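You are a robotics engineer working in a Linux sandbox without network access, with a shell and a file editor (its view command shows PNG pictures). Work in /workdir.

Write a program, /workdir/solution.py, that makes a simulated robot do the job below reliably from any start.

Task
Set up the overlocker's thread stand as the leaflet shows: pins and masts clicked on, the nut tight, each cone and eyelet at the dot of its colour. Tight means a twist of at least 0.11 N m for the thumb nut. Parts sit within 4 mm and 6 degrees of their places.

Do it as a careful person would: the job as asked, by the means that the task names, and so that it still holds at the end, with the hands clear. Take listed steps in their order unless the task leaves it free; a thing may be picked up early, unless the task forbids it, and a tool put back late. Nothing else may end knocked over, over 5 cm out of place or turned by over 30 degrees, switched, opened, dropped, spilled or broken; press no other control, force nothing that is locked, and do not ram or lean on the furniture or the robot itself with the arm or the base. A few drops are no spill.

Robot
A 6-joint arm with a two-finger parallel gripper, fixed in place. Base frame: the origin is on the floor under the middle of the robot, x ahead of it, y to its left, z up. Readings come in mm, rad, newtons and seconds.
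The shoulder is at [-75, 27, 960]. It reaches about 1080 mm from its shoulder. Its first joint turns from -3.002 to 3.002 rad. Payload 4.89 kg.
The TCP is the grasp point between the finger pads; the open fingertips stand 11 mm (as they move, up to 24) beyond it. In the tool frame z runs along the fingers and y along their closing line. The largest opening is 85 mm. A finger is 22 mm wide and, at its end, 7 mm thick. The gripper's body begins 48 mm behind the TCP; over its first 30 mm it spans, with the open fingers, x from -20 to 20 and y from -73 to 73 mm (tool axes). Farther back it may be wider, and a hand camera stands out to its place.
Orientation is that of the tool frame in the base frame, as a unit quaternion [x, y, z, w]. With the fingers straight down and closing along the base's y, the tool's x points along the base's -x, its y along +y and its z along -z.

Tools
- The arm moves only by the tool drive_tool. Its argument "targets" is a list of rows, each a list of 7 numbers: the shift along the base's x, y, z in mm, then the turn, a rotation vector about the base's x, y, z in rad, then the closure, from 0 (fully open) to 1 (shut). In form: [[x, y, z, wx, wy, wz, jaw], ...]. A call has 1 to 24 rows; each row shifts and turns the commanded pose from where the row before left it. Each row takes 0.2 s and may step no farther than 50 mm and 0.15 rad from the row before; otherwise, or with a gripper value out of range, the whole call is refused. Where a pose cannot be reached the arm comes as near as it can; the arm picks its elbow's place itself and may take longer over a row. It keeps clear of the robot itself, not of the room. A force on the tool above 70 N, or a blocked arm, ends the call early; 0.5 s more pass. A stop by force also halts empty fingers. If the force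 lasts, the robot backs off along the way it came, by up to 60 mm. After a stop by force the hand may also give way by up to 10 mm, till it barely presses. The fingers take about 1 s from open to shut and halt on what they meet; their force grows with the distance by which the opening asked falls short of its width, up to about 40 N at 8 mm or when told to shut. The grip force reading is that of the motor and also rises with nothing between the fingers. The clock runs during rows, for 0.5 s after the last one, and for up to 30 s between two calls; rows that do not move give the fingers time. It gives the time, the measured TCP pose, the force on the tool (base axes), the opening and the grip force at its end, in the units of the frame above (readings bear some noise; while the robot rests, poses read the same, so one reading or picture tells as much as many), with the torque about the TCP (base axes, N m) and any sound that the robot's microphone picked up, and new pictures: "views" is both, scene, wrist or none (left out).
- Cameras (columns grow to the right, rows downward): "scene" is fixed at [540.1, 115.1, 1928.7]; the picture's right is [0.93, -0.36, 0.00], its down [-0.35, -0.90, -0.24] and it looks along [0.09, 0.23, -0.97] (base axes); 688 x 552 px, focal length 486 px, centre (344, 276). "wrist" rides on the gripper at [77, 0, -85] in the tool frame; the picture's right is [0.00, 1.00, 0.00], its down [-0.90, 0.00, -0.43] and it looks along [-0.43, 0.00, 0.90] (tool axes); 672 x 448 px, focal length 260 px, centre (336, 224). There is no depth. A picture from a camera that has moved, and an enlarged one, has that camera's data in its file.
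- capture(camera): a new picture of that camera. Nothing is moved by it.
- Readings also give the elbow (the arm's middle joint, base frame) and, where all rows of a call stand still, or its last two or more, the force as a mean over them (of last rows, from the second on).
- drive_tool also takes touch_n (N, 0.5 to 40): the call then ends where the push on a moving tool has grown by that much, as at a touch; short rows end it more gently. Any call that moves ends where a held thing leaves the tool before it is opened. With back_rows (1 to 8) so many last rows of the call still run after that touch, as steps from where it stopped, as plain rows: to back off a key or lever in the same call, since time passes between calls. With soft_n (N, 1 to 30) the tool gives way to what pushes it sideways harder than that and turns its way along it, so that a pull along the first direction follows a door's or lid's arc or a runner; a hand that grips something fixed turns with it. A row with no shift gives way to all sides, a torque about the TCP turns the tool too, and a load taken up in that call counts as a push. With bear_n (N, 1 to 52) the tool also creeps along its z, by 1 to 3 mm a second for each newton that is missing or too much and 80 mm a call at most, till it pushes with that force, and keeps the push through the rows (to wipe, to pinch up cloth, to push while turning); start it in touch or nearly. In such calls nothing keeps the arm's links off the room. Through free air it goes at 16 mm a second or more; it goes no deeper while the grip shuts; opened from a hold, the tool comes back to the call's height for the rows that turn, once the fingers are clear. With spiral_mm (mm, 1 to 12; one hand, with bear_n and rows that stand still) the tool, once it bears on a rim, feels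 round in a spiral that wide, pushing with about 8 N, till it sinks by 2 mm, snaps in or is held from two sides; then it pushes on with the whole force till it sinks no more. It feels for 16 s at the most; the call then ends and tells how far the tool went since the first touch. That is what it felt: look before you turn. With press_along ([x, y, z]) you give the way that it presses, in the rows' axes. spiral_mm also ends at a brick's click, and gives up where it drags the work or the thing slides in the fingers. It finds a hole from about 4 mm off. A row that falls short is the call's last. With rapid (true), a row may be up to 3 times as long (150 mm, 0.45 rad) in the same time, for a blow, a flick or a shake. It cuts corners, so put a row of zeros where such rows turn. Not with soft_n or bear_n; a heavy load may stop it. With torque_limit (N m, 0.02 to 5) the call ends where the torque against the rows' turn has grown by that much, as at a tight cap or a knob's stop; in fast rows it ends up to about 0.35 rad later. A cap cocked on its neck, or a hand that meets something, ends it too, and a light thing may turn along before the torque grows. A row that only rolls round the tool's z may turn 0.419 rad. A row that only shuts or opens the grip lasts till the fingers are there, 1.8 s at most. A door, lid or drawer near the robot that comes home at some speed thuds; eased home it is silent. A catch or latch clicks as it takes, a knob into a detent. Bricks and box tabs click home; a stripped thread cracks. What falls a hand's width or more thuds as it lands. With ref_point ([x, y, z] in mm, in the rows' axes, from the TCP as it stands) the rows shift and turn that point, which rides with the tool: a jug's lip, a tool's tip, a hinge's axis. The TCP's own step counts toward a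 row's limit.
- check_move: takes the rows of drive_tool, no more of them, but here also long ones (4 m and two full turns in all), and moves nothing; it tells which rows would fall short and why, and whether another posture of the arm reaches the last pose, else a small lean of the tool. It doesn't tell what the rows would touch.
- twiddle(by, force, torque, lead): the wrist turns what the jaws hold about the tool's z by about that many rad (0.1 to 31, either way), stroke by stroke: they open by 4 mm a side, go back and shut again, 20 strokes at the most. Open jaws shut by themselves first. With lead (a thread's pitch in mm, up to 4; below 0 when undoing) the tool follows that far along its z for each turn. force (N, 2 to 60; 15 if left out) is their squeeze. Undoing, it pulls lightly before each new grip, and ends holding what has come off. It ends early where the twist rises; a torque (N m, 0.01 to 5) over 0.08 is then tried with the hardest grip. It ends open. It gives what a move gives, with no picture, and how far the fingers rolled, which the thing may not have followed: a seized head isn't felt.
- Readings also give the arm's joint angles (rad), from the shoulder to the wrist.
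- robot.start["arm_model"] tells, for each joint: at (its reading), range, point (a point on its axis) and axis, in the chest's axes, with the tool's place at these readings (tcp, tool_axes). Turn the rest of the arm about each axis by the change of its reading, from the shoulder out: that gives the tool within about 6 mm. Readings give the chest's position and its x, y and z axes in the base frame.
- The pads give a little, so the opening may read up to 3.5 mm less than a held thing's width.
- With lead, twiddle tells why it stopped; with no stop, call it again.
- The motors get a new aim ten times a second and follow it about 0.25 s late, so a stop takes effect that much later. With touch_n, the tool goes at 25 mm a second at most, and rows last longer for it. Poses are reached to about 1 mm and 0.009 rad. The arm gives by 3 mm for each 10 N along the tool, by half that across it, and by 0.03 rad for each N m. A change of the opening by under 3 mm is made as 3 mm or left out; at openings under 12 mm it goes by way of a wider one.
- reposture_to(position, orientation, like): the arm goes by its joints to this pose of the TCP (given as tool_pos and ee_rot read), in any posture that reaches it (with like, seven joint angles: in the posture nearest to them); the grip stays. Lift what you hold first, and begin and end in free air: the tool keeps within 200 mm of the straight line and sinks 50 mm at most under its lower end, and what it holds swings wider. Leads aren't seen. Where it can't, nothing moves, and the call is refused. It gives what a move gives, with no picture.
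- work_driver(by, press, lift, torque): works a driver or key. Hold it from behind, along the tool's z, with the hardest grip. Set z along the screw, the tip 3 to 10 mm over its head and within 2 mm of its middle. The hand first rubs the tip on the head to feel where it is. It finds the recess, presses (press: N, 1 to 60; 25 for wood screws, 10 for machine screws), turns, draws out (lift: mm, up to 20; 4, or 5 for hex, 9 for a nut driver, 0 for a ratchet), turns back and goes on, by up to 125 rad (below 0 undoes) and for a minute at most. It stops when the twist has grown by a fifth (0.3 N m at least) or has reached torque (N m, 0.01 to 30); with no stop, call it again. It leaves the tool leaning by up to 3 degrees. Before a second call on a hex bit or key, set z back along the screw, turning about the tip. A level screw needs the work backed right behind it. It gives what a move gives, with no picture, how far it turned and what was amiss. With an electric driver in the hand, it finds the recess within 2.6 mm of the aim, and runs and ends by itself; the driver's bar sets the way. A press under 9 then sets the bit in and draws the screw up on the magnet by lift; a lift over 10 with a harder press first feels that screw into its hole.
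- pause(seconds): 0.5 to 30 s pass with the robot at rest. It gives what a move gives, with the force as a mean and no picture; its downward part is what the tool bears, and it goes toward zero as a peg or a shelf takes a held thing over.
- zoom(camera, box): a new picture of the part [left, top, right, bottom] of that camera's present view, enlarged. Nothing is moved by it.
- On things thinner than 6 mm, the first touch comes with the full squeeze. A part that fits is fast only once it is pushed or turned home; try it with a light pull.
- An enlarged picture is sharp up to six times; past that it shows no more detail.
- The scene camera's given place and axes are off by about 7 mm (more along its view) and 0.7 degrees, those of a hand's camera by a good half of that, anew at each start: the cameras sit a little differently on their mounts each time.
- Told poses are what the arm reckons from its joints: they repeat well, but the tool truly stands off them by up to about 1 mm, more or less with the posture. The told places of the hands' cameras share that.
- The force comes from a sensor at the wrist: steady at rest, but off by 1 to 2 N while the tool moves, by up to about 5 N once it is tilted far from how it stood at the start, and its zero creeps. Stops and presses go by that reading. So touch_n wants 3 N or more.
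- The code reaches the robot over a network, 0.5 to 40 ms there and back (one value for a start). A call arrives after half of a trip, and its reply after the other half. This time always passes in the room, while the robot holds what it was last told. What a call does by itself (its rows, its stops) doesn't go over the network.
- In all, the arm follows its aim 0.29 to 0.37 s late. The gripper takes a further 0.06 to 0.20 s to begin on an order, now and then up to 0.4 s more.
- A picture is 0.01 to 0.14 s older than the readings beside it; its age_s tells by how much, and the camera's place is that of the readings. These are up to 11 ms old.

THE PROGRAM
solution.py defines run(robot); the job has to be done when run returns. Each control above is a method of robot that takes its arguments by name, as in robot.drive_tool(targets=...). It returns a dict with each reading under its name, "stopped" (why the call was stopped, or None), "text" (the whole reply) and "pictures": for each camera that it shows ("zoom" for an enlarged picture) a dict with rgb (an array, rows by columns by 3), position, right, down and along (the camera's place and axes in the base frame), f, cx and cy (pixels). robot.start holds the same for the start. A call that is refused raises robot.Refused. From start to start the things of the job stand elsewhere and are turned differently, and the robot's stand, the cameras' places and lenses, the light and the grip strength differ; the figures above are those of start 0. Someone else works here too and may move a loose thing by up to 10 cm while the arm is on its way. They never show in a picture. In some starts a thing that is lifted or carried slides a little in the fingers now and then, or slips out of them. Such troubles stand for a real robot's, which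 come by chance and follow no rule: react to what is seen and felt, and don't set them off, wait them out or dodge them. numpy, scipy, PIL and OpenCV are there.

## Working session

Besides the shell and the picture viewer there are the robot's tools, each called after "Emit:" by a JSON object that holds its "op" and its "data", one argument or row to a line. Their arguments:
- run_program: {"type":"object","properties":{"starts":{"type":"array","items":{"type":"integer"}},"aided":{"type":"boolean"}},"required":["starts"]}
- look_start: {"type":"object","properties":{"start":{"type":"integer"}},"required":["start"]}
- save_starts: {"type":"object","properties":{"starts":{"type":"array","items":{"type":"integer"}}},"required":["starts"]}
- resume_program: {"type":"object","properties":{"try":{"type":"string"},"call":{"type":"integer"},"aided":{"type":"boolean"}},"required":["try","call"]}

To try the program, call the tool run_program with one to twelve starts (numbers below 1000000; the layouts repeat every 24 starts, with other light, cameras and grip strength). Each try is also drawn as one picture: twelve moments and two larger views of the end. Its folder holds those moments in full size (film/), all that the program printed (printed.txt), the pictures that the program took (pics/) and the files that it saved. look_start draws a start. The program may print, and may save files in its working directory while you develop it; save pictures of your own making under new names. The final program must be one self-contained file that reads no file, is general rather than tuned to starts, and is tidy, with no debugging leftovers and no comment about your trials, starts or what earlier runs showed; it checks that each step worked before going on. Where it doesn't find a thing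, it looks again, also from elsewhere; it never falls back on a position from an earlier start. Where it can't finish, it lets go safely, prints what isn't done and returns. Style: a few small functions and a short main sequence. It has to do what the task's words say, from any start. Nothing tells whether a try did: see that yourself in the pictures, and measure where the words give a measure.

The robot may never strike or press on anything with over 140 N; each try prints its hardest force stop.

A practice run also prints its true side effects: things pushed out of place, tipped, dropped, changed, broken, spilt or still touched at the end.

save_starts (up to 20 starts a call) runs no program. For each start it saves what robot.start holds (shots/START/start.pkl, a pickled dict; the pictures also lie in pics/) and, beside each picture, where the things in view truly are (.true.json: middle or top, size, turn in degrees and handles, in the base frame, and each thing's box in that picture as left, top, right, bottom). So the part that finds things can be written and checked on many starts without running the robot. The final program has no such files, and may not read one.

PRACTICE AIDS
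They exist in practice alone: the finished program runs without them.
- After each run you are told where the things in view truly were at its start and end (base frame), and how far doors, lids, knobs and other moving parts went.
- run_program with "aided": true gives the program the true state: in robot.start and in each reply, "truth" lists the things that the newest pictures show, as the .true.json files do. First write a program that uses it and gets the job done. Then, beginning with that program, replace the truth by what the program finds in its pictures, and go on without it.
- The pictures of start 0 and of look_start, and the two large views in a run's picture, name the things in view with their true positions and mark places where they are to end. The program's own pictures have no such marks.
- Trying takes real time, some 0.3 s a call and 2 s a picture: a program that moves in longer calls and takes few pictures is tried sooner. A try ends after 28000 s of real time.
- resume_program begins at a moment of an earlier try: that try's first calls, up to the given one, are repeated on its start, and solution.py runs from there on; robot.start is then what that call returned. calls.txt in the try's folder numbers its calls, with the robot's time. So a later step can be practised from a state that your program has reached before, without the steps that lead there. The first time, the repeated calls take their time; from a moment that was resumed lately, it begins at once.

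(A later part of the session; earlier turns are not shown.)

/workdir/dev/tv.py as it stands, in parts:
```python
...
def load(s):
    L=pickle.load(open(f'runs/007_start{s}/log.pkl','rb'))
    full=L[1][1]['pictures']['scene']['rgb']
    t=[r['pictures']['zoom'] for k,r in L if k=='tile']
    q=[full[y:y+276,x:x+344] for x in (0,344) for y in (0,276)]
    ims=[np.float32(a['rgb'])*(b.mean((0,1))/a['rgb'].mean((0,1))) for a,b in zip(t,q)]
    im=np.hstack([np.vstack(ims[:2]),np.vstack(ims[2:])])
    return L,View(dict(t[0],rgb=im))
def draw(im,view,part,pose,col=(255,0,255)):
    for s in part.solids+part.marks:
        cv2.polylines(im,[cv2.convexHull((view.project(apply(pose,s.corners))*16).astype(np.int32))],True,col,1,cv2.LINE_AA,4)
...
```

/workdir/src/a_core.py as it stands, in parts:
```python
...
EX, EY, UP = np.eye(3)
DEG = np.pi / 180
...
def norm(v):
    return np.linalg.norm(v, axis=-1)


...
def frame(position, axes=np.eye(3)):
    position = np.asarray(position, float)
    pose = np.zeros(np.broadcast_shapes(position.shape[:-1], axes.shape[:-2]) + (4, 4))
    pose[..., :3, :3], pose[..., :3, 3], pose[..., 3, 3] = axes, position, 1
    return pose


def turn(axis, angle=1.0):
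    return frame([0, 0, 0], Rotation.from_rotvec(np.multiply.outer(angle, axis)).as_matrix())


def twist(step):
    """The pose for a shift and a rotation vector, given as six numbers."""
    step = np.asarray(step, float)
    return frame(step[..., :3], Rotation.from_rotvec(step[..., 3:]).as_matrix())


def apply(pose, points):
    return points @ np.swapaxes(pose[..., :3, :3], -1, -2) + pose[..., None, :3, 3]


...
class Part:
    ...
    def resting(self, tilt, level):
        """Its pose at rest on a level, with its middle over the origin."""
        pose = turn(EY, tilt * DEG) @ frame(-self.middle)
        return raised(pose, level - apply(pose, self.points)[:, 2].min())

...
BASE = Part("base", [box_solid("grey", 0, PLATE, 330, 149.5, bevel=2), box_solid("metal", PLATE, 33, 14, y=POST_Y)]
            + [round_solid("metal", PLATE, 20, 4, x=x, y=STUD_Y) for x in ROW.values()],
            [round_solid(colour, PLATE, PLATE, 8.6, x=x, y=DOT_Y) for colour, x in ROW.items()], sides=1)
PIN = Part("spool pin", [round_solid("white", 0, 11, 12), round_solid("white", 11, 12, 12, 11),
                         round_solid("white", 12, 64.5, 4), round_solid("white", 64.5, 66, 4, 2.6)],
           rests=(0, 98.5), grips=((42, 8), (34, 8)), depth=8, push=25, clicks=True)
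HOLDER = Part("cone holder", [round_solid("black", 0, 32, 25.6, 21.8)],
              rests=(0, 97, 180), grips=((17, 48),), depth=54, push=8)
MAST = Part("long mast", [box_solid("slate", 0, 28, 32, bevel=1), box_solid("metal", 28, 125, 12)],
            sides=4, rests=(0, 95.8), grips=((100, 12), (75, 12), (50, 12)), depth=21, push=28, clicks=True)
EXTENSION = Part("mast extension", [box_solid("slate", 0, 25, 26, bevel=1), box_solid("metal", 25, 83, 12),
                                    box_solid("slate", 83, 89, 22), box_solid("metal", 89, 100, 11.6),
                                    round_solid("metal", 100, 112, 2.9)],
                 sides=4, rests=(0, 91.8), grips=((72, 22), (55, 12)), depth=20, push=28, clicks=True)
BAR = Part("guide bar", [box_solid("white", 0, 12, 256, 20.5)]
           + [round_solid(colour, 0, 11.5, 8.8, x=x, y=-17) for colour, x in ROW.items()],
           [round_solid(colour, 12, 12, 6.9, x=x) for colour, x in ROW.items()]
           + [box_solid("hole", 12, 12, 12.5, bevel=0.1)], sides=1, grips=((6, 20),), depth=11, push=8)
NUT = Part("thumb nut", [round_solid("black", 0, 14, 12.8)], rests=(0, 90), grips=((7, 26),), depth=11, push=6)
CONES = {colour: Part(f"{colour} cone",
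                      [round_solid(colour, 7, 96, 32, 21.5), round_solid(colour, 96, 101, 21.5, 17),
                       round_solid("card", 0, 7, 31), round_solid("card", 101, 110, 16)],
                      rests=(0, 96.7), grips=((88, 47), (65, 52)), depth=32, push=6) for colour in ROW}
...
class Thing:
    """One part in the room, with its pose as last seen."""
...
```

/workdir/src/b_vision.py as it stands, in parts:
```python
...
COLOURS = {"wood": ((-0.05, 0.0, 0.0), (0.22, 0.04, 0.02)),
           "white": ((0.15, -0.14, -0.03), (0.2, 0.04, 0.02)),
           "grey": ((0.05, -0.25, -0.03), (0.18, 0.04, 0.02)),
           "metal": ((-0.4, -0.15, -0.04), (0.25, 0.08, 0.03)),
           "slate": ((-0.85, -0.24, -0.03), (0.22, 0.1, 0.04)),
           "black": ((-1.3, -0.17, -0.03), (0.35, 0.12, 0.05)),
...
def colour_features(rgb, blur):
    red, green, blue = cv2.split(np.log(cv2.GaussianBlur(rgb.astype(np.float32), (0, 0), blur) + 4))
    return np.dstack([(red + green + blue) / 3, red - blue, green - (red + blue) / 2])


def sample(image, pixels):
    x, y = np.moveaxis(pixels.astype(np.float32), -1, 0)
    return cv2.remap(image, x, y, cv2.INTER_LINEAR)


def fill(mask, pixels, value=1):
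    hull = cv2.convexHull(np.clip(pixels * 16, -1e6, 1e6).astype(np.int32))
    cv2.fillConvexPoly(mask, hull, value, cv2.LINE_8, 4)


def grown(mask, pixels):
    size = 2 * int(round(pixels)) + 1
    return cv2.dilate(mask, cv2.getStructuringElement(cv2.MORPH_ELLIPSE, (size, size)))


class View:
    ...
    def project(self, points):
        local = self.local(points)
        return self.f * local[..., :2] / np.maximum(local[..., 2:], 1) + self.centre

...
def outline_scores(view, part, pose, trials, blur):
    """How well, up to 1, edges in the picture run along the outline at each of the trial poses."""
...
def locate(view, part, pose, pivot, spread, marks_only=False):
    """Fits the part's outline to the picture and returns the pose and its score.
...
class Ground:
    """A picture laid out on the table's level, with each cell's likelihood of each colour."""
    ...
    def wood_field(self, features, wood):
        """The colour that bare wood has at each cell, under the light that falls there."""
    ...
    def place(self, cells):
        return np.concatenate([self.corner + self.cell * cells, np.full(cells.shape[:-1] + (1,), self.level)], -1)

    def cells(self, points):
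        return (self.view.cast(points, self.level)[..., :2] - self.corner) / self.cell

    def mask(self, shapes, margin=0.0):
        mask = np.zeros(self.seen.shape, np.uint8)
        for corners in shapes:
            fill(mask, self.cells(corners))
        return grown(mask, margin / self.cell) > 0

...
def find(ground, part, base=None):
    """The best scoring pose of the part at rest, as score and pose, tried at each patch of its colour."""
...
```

View /workdir/pics/a.png

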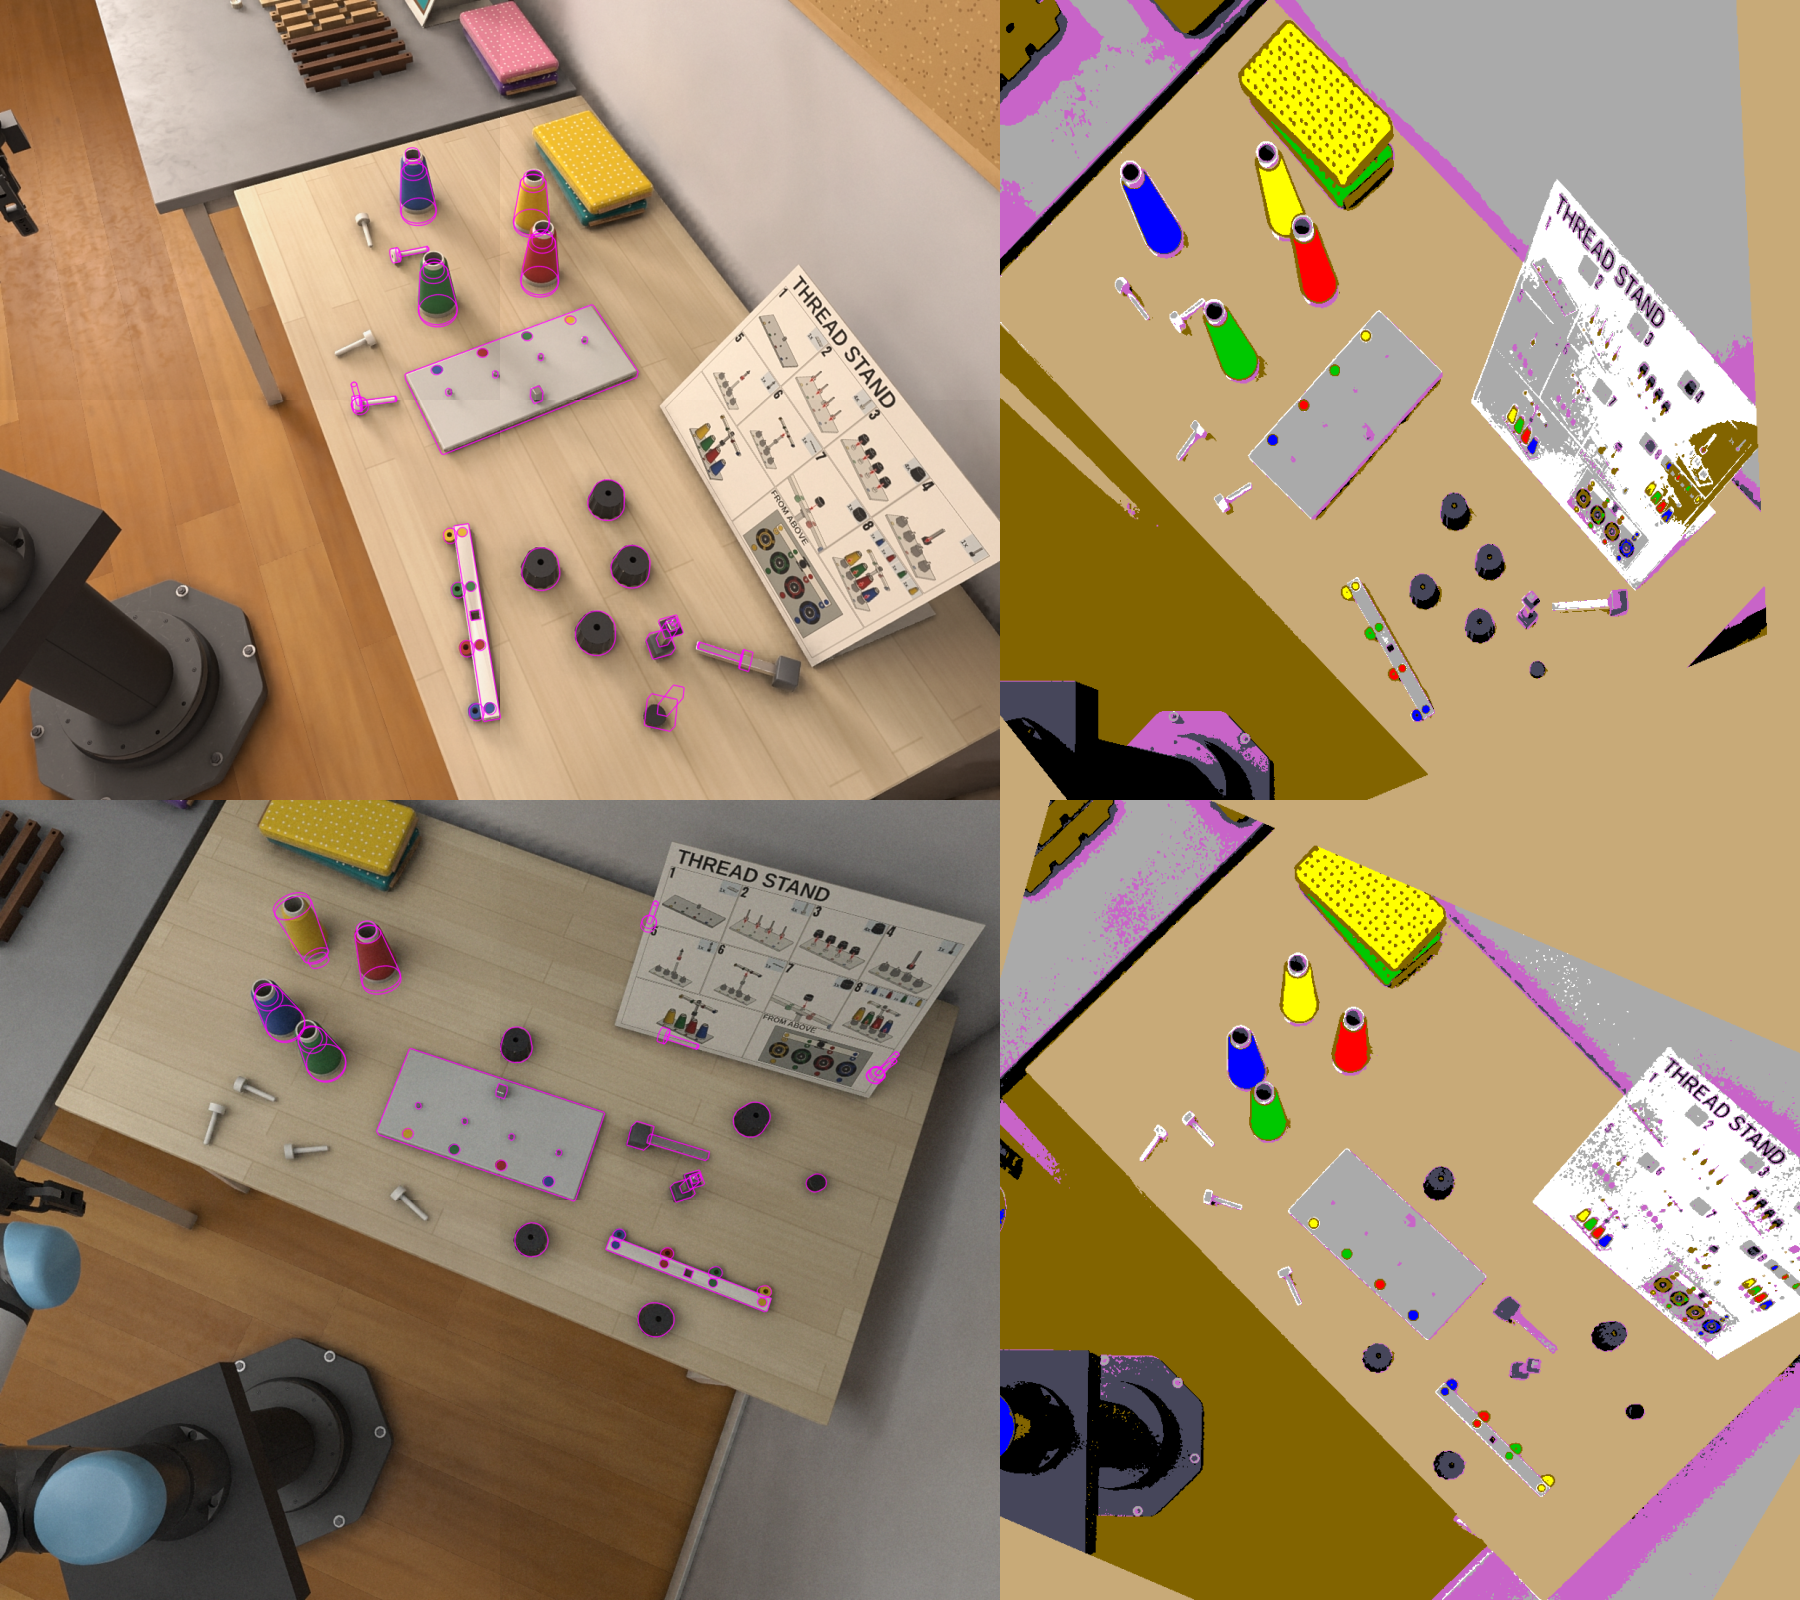

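View /workdir/start0/pics/000_scene.png

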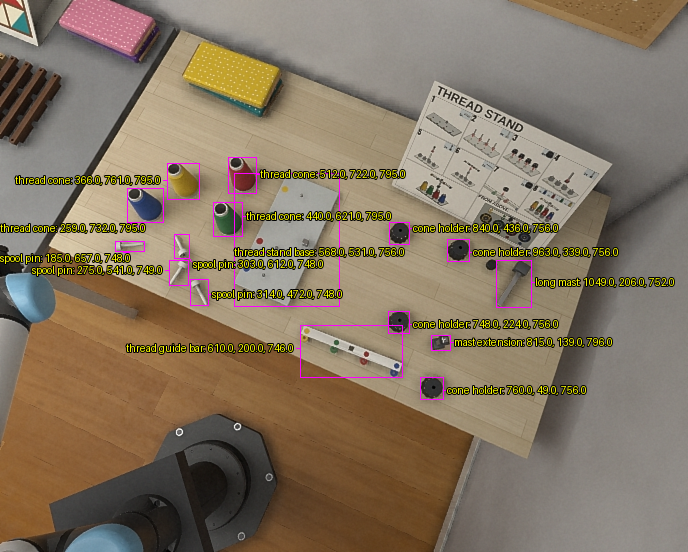

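```bash
cd /workdir && cat > dev/col.py <<'EOF'
import sys; sys.path.insert(0,'dev')
from tv import *
def kind(t):
    n=t['name']
    return BASE if 'base' in n else PIN if 'pin' in n else HOLDER if 'holder' in n else EXTENSION if 'extension' in n else MAST if 'mast' in n else BAR if 'bar' in n else 'cone' if 'cone' in n else None
if __name__=='__main__':
  res={}
  for s in (1,2,3,8,9,11):
    L,v=load(s); T=L[1][1]['truth']; C=np.array([t['centre'] for t in T])
    h,w=v.rgb.shape[:2]; wood=np.median(colour_features(v.rgb[h//4:-h//4,w//4:-w//4],2).reshape(-1,3),0)
    g=Ground(v,740,C.min(0)-250,np.ptp(C,axis=0)+600,wood)
    # camera correction from base, holders, bar
    pairs=[]
    for part,n in ((BASE,1),(BAR,1),(HOLDER,4)):
        acc=[]
        for sc,pose in find(g,part):
            if len(acc)==n: break
            m=Thing(part,pose).middle
            if pose[2,2]<.9 or any(norm(m-a)<25 for a in acc): continue
            acc.append(m); pose,sc=locate(v,part,pose,frame(m),[4,4,0,0,0,.04*(part.sides>0)])
            t=min([t for t in T if kind(t) is part],key=lambda t:norm(t['centre']-m))
            loc={BASE:[[0,0,16.5],[100,0,16.5]],BAR:[[0,-8,6]],HOLDER:[[0,0,16]]}[part]
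            if part is BAR: continue
            for l in loc: pairs.append((apply(pose,np.array(l,float))[0], np.array(t['centre'])+apply(turn(UP,t['yaw']*DEG),np.array([l[0],0,0.]))[0]))
    A,B=map(np.array,zip(*pairs)); px=v.project(A)
    def r(x):
        v.pose=v.told@twist(x); return np.r_[(v.project(B)-px).ravel()/.5,x[:3]/[7,7,15],x[3:]/.012]
    x=least_squares(r,np.zeros(6)).x; print(s,x[:3],np.degrees(x[3:]),np.abs(r(x)[:-6]).max())
    things=[]; im=np.uint8(np.clip(v.rgb[...,::-1],0,255)).copy()
    F=colour_features(v.rgb,1.)
    for t in T:
        part=kind(t)
        if part is None: continue
        c=np.array(t['centre'],float)
        if part=='cone':
            f=sample(F,v.project(c)[None,None])[0,0]-wood
            part=CONES[min(CONES,key=lambda k:norm(f-COLOURS[k][0]))]
        tilt=part.rests[1] if part in (PIN,MAST) else 0
        yaws=np.arange(0,360,8) if part is PIN else [t['yaw']]
        best=max((locate(v,part,frame(c*[1,1,0])@turn(UP,y*DEG)@part.resting(tilt,740),frame(c),[8,8,0,0,0,.08*(part.sides>0 or tilt>0)]) for y in (yaws if part is not PIN else [max(yaws,key=lambda y:outline_scores(v,part,P:=frame(c*[1,1,0])@turn(UP,y*DEG)@part.resting(tilt,740),frame(np.array(list(product(range(-6,7,2),range(-6,7,2),[0])),float))@P,1.2).max())])),key=lambda a:a[1])
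        things.append((part.name,best[0],best[1])); draw(im,v,part,best[0])
    print('  ',' '.join(f'{n[-6:]} {sc:.2f}' for n,p,sc in things))
    res[s]=(x,things); cv2.imwrite(f'pics/t{s}.png',im)
  pickle.dump(res,open('dev/gt7.pkl','wb'))
EOF
time python3 dev/col.py
```

```text
  File "/workdir/dev/col.py", line 40
    best=max((locate(v,part,frame(c*[1,1,0])@turn(UP,y*DEG)@part.resting(tilt,740),frame(c),[8,8,0,0,0,.08*(part.sides>0 or tilt>0)]) for y in (yaws if part is not PIN else [max(yaws,key=lambda y:outline_scores(v,part,P:=frame(c*[1,1,0])@turn(UP,y*DEG)@part.resting(tilt,740),frame(np.array(list(product(range(-6,7,2),range(-6,7,2),[0])),float))@P,1.2).max())])),key=lambda a:a[1])
                                                                                                                                                                                                                          ^^^^^^^^^^^^^^^^^^^^^^^^^^^^^^^^^^^^^^^^^^^^^^^^^^^^^^^^^
SyntaxError: assignment expression cannot be used in a comprehension iterable expression

real	0m0.047s
user	0m0.026s
sys	0m0.012s
```

```bash
cd /workdir && python3 - <<'EOF'
s=open('dev/col.py').read()
i=s.index("        best=max((locate"); j=s.index("        things.append")
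s=s[:i]+'''        at=lambda y: frame(c*[1,1,0])@turn(UP,y*DEG)@part.resting(tilt,740)
        sh=frame(np.array(list(product(range(-6,7,2),range(-6,7,2),[0])),float))
        y=max(yaws,key=lambda y:outline_scores(v,part,at(y),sh@at(y),1.2).max()) if part is PIN else t['yaw']
        best=locate(v,part,at(y),frame(c),[8,8,0,0,0,.08*(part.sides>0 or tilt>0)])
'''+s[j:]
open('dev/col.py','w').write(s)
EOF
time python3 dev/col.py
```

```text
1 [ 2.16 -1.28 -1.65] [ 0.31  0.87 -0.21] 1.0118466127598822
   base 0.97 holder 0.91 w cone 0.87 holder 0.90 n cone 0.93 holder 0.89 d cone 0.83 holder 0.91 e cone 0.93 de bar 0.95 g mast 0.70 ension 0.81 ol pin 0.79 ol pin 0.78 ol pin 0.71 ol pin 0.82
2 [ 2.19 -0.13 -3.83] [ 0.31  0.81 -0.14] 1.8441088520739868
   base 0.94 holder 0.90 w cone 0.48 holder 0.90 n cone 0.85 holder 0.91 d cone 0.85 holder 0.90 e cone 0.87 de bar 0.88 g mast 0.67 ension 0.82 ol pin 0.63 ol pin 0.81 ol pin 0.70 ol pin 0.83
3 [-0.89 -2.82 10.48] [-0.22 -0.22  0.85] 1.1024682081103947
   base 0.96 holder 0.92 w cone 0.82 holder 0.90 n cone 0.92 holder 0.93 d cone 0.88 holder 0.91 e cone 0.92 de bar 0.96 g mast 0.63 ension 0.78 ol pin 0.85 ol pin 0.89 ol pin 0.82 ol pin 0.94
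8 [-1.68 -9.34 -4.08] [ 0.05  0.07 -0.76] 2.845028688370803
   base 0.96 holder 0.90 w cone 0.81 holder 0.92 n cone 0.88 holder 0.87 d cone 0.83 holder 0.91 e cone 0.94 de bar 0.97 g mast 0.72 ension 0.83 ol pin 0.82 ol pin 0.78 ol pin 0.75 ol pin 0.81
9 [12.07 -8.64 -7.49] [ 0.93 -0.34  0.38] 2.7706368646643114
   base 0.94 holder 0.91 w cone 0.76 holder 0.90 n cone 0.92 holder 0.89 d cone 0.89 holder 0.88 e cone 0.93 de bar 0.91 g mast 0.66 ension 0.79 ol pin 0.78 ol pin 0.91 ol pin 0.85 ol pin 0.88
11 [-3.69 -0.05 -1.15] [ 0.39 -0.58 -0.73] 0.488365636522758
   base 0.97 holder 0.88 w cone 0.86 holder 0.89 n cone 0.92 holder 0.90 d cone 0.90 holder 0.89 e cone 0.89 de bar 0.95 g mast 0.68 ension 0.86 ol pin 0.64 ol pin 0.80 ol pin 0.83 ol pin 0.86
real	4m37.649s
user	4m34.191s
sys	0m1.330s
```

```bash
cd /workdir && cat > dev/col2.py <<'EOF'
import sys; sys.path.insert(0,'dev')
from tv import *
PARTS={p.name:p for p in [BASE,PIN,HOLDER,MAST,EXTENSION,BAR,NUT,*CONES.values()]}
res=pickle.load(open('dev/gt7.pkl','rb')); S={}; crops=[]
for s,(x,things) in res.items():
    L,v=load(s); v.pose=v.told@twist(x)
    h,w=v.rgb.shape[:2]; wood=np.median(colour_features(v.rgb[h//4:-h//4,w//4:-w//4],2).reshape(-1,3),0)
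    C=np.array([p[:3,3] for n,p,_ in things])
    g=Ground(v,740,C.min(0)-250,np.ptp(C,axis=0)+500,wood)
    cols,rows=g.seen.shape[::-1]; px=v.project(g.place(np.stack(np.meshgrid(np.arange(cols),np.arange(rows)),-1)))
    F=sample(colour_features(v.rgb,.7),px); R=F-g.wood_field(F,np.float32(wood))
    row=[]
    allm=g.mask([apply(p,so.corners) for n,p,_ in things for so in PARTS[n].solids],3)
    for n,p,sc in things:
        part=PARTS[n]; lab=np.zeros(g.seen.shape,np.uint8); names=list(dict.fromkeys(so.colour for so in part.solids+part.marks))
        for so in part.solids+part.marks: fill(lab,g.cells(apply(p,so.corners)),names.index(so.colour)+1)
        for k,c in enumerate(names):
            m=cv2.erode(np.uint8(lab==k+1),np.ones((3,3)))>0
            S.setdefault((n.split()[-1],c),{}).setdefault(s,[]).append(R[m])
        S.setdefault(('ring','wood'),{}).setdefault(s,[]).append(R[(grown(np.uint8(lab>0),6)>0)&~allm])
        if part in (PIN,MAST,EXTENSION):
            c=v.project(Thing(part,p).middle).astype(int); row.append(cv2.resize(np.uint8(np.clip(v.rgb[c[1]-70:c[1]+70,c[0]-70:c[0]+70,::-1],0,255)),(250,250),interpolation=cv2.INTER_CUBIC))
    crops.append(np.hstack(row))
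for k,d in S.items():
    a=np.concatenate([np.concatenate(x) for x in d.values()])
    if len(a)<20: continue
    print(k,len(a),'med',np.median(a,0),'p5',np.percentile(a,5,0),'p95',np.percentile(a,95,0))
cv2.imwrite('pics/a.png',np.vstack(crops[:4]))
EOF
time python3 dev/col2.py
```

```text
('base', 'grey') 125571 med [ 0.14 -0.26 -0.03] p5 [ 0.02 -0.28 -0.04] p95 [ 0.21 -0.24 -0.02]
('base', 'metal') 1271 med [-0.26 -0.23 -0.03] p5 [-0.41 -0.28 -0.05] p95 [ 0.04 -0.06 -0.02]
('base', 'yellow') 462 med [-0.28  1.05  0.44] p5 [-0.35  0.54  0.22] p95 [-0.11  1.2   0.52]
('base', 'green') 469 med [-0.71 -0.43  0.52] p5 [-0.76 -0.48  0.3 ] p95 [-0.51 -0.34  0.57]
('base', 'red') 474 med [-0.7   0.78 -0.51] p5 [-0.78  0.36 -0.55] p95 [-0.47  0.91 -0.31]
('base', 'blue') 473 med [-0.54 -1.18 -0.14] p5 [-0.61 -1.26 -0.16] p95 [-0.42 -0.83 -0.12]
('ring', 'wood') 82841 med [-0.09  0.01  0.  ] p5 [-0.42 -0.02 -0.01] p95 [0.04 0.04 0.01]
('holder', 'black') 23426 med [-0.99 -0.27 -0.05] p5 [-1.34 -0.31 -0.07] p95 [-0.81 -0.05 -0.01]
('cone', 'yellow') 3927 med [-0.5   0.99  0.38] p5 [-0.71  0.49  0.18] p95 [-0.06  1.3   0.47]
('cone', 'card') 43776 med [-0.76 -0.15 -0.02] p5 [-1.19 -1.03 -0.47] p95 [0.04 1.1  0.46]
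('cone', 'green') 1741 med [-0.95 -0.33  0.43] p5 [-1.08 -0.41  0.21] p95 [-0.36 -0.15  0.52]
('cone', 'red') 2742 med [-0.74  0.63 -0.43] p5 [-0.97  0.14 -0.52] p95 [-0.19  0.81 -0.16]
('cone', 'blue') 3345 med [-0.87 -0.97 -0.13] p5 [-1.05 -1.15 -0.15] p95 [-0.29 -0.48 -0.11]
('bar', 'white') 9834 med [ 0.27 -0.22 -0.03] p5 [ 0.18 -0.25 -0.04] p95 [ 0.34 -0.19 -0.02]
('bar', 'yellow') 960 med [-0.26  0.91  0.38] p5 [-1.22 -0.12 -0.01] p95 [0.23 1.29 0.52]
('bar', 'green') 940 med [-0.67 -0.33  0.44] p5 [-1.32 -0.45 -0.01] p95 [ 0.24 -0.12  0.56]
('bar', 'red') 926 med [-0.69  0.7  -0.43] p5 [-1.35 -0.18 -0.54] p95 [ 0.25  0.95 -0.06]
('bar', 'blue') 941 med [-0.56 -1.   -0.14] p5 [-1.19 -1.22 -0.17] p95 [ 0.23 -0.28 -0.05]
('bar', 'hole') 251 med [-0.86 -0.05 -0.01] p5 [-1.1  -0.19 -0.03] p95 [-0.44  0.04  0.  ]
('mast', 'slate') 3058 med [-0.6  -0.28 -0.04] p5 [-0.82 -0.31 -0.06] p95 [-0.37 -0.07 -0.01]
('mast', 'metal') 3493 med [-0.16 -0.18 -0.04] p5 [-0.3  -0.24 -0.06] p95 [ 0.01 -0.   -0.01]
('extension', 'slate') 1617 med [-0.71 -0.26 -0.04] p5 [-0.92 -0.32 -0.06] p95 [-0.49 -0.09 -0.01]
('extension', 'metal') 878 med [-0.28 -0.17 -0.03] p5 [-0.69 -0.27 -0.05] p95 [ 0.14 -0.    0.  ]
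('pin', 'white') 7120 med [ 0.14 -0.19 -0.03] p5 [-0.32 -0.23 -0.04] p95 [ 0.28 -0.1  -0.01]
real	0m4.283s
user	0m3.921s
sys	0m0.463s
```

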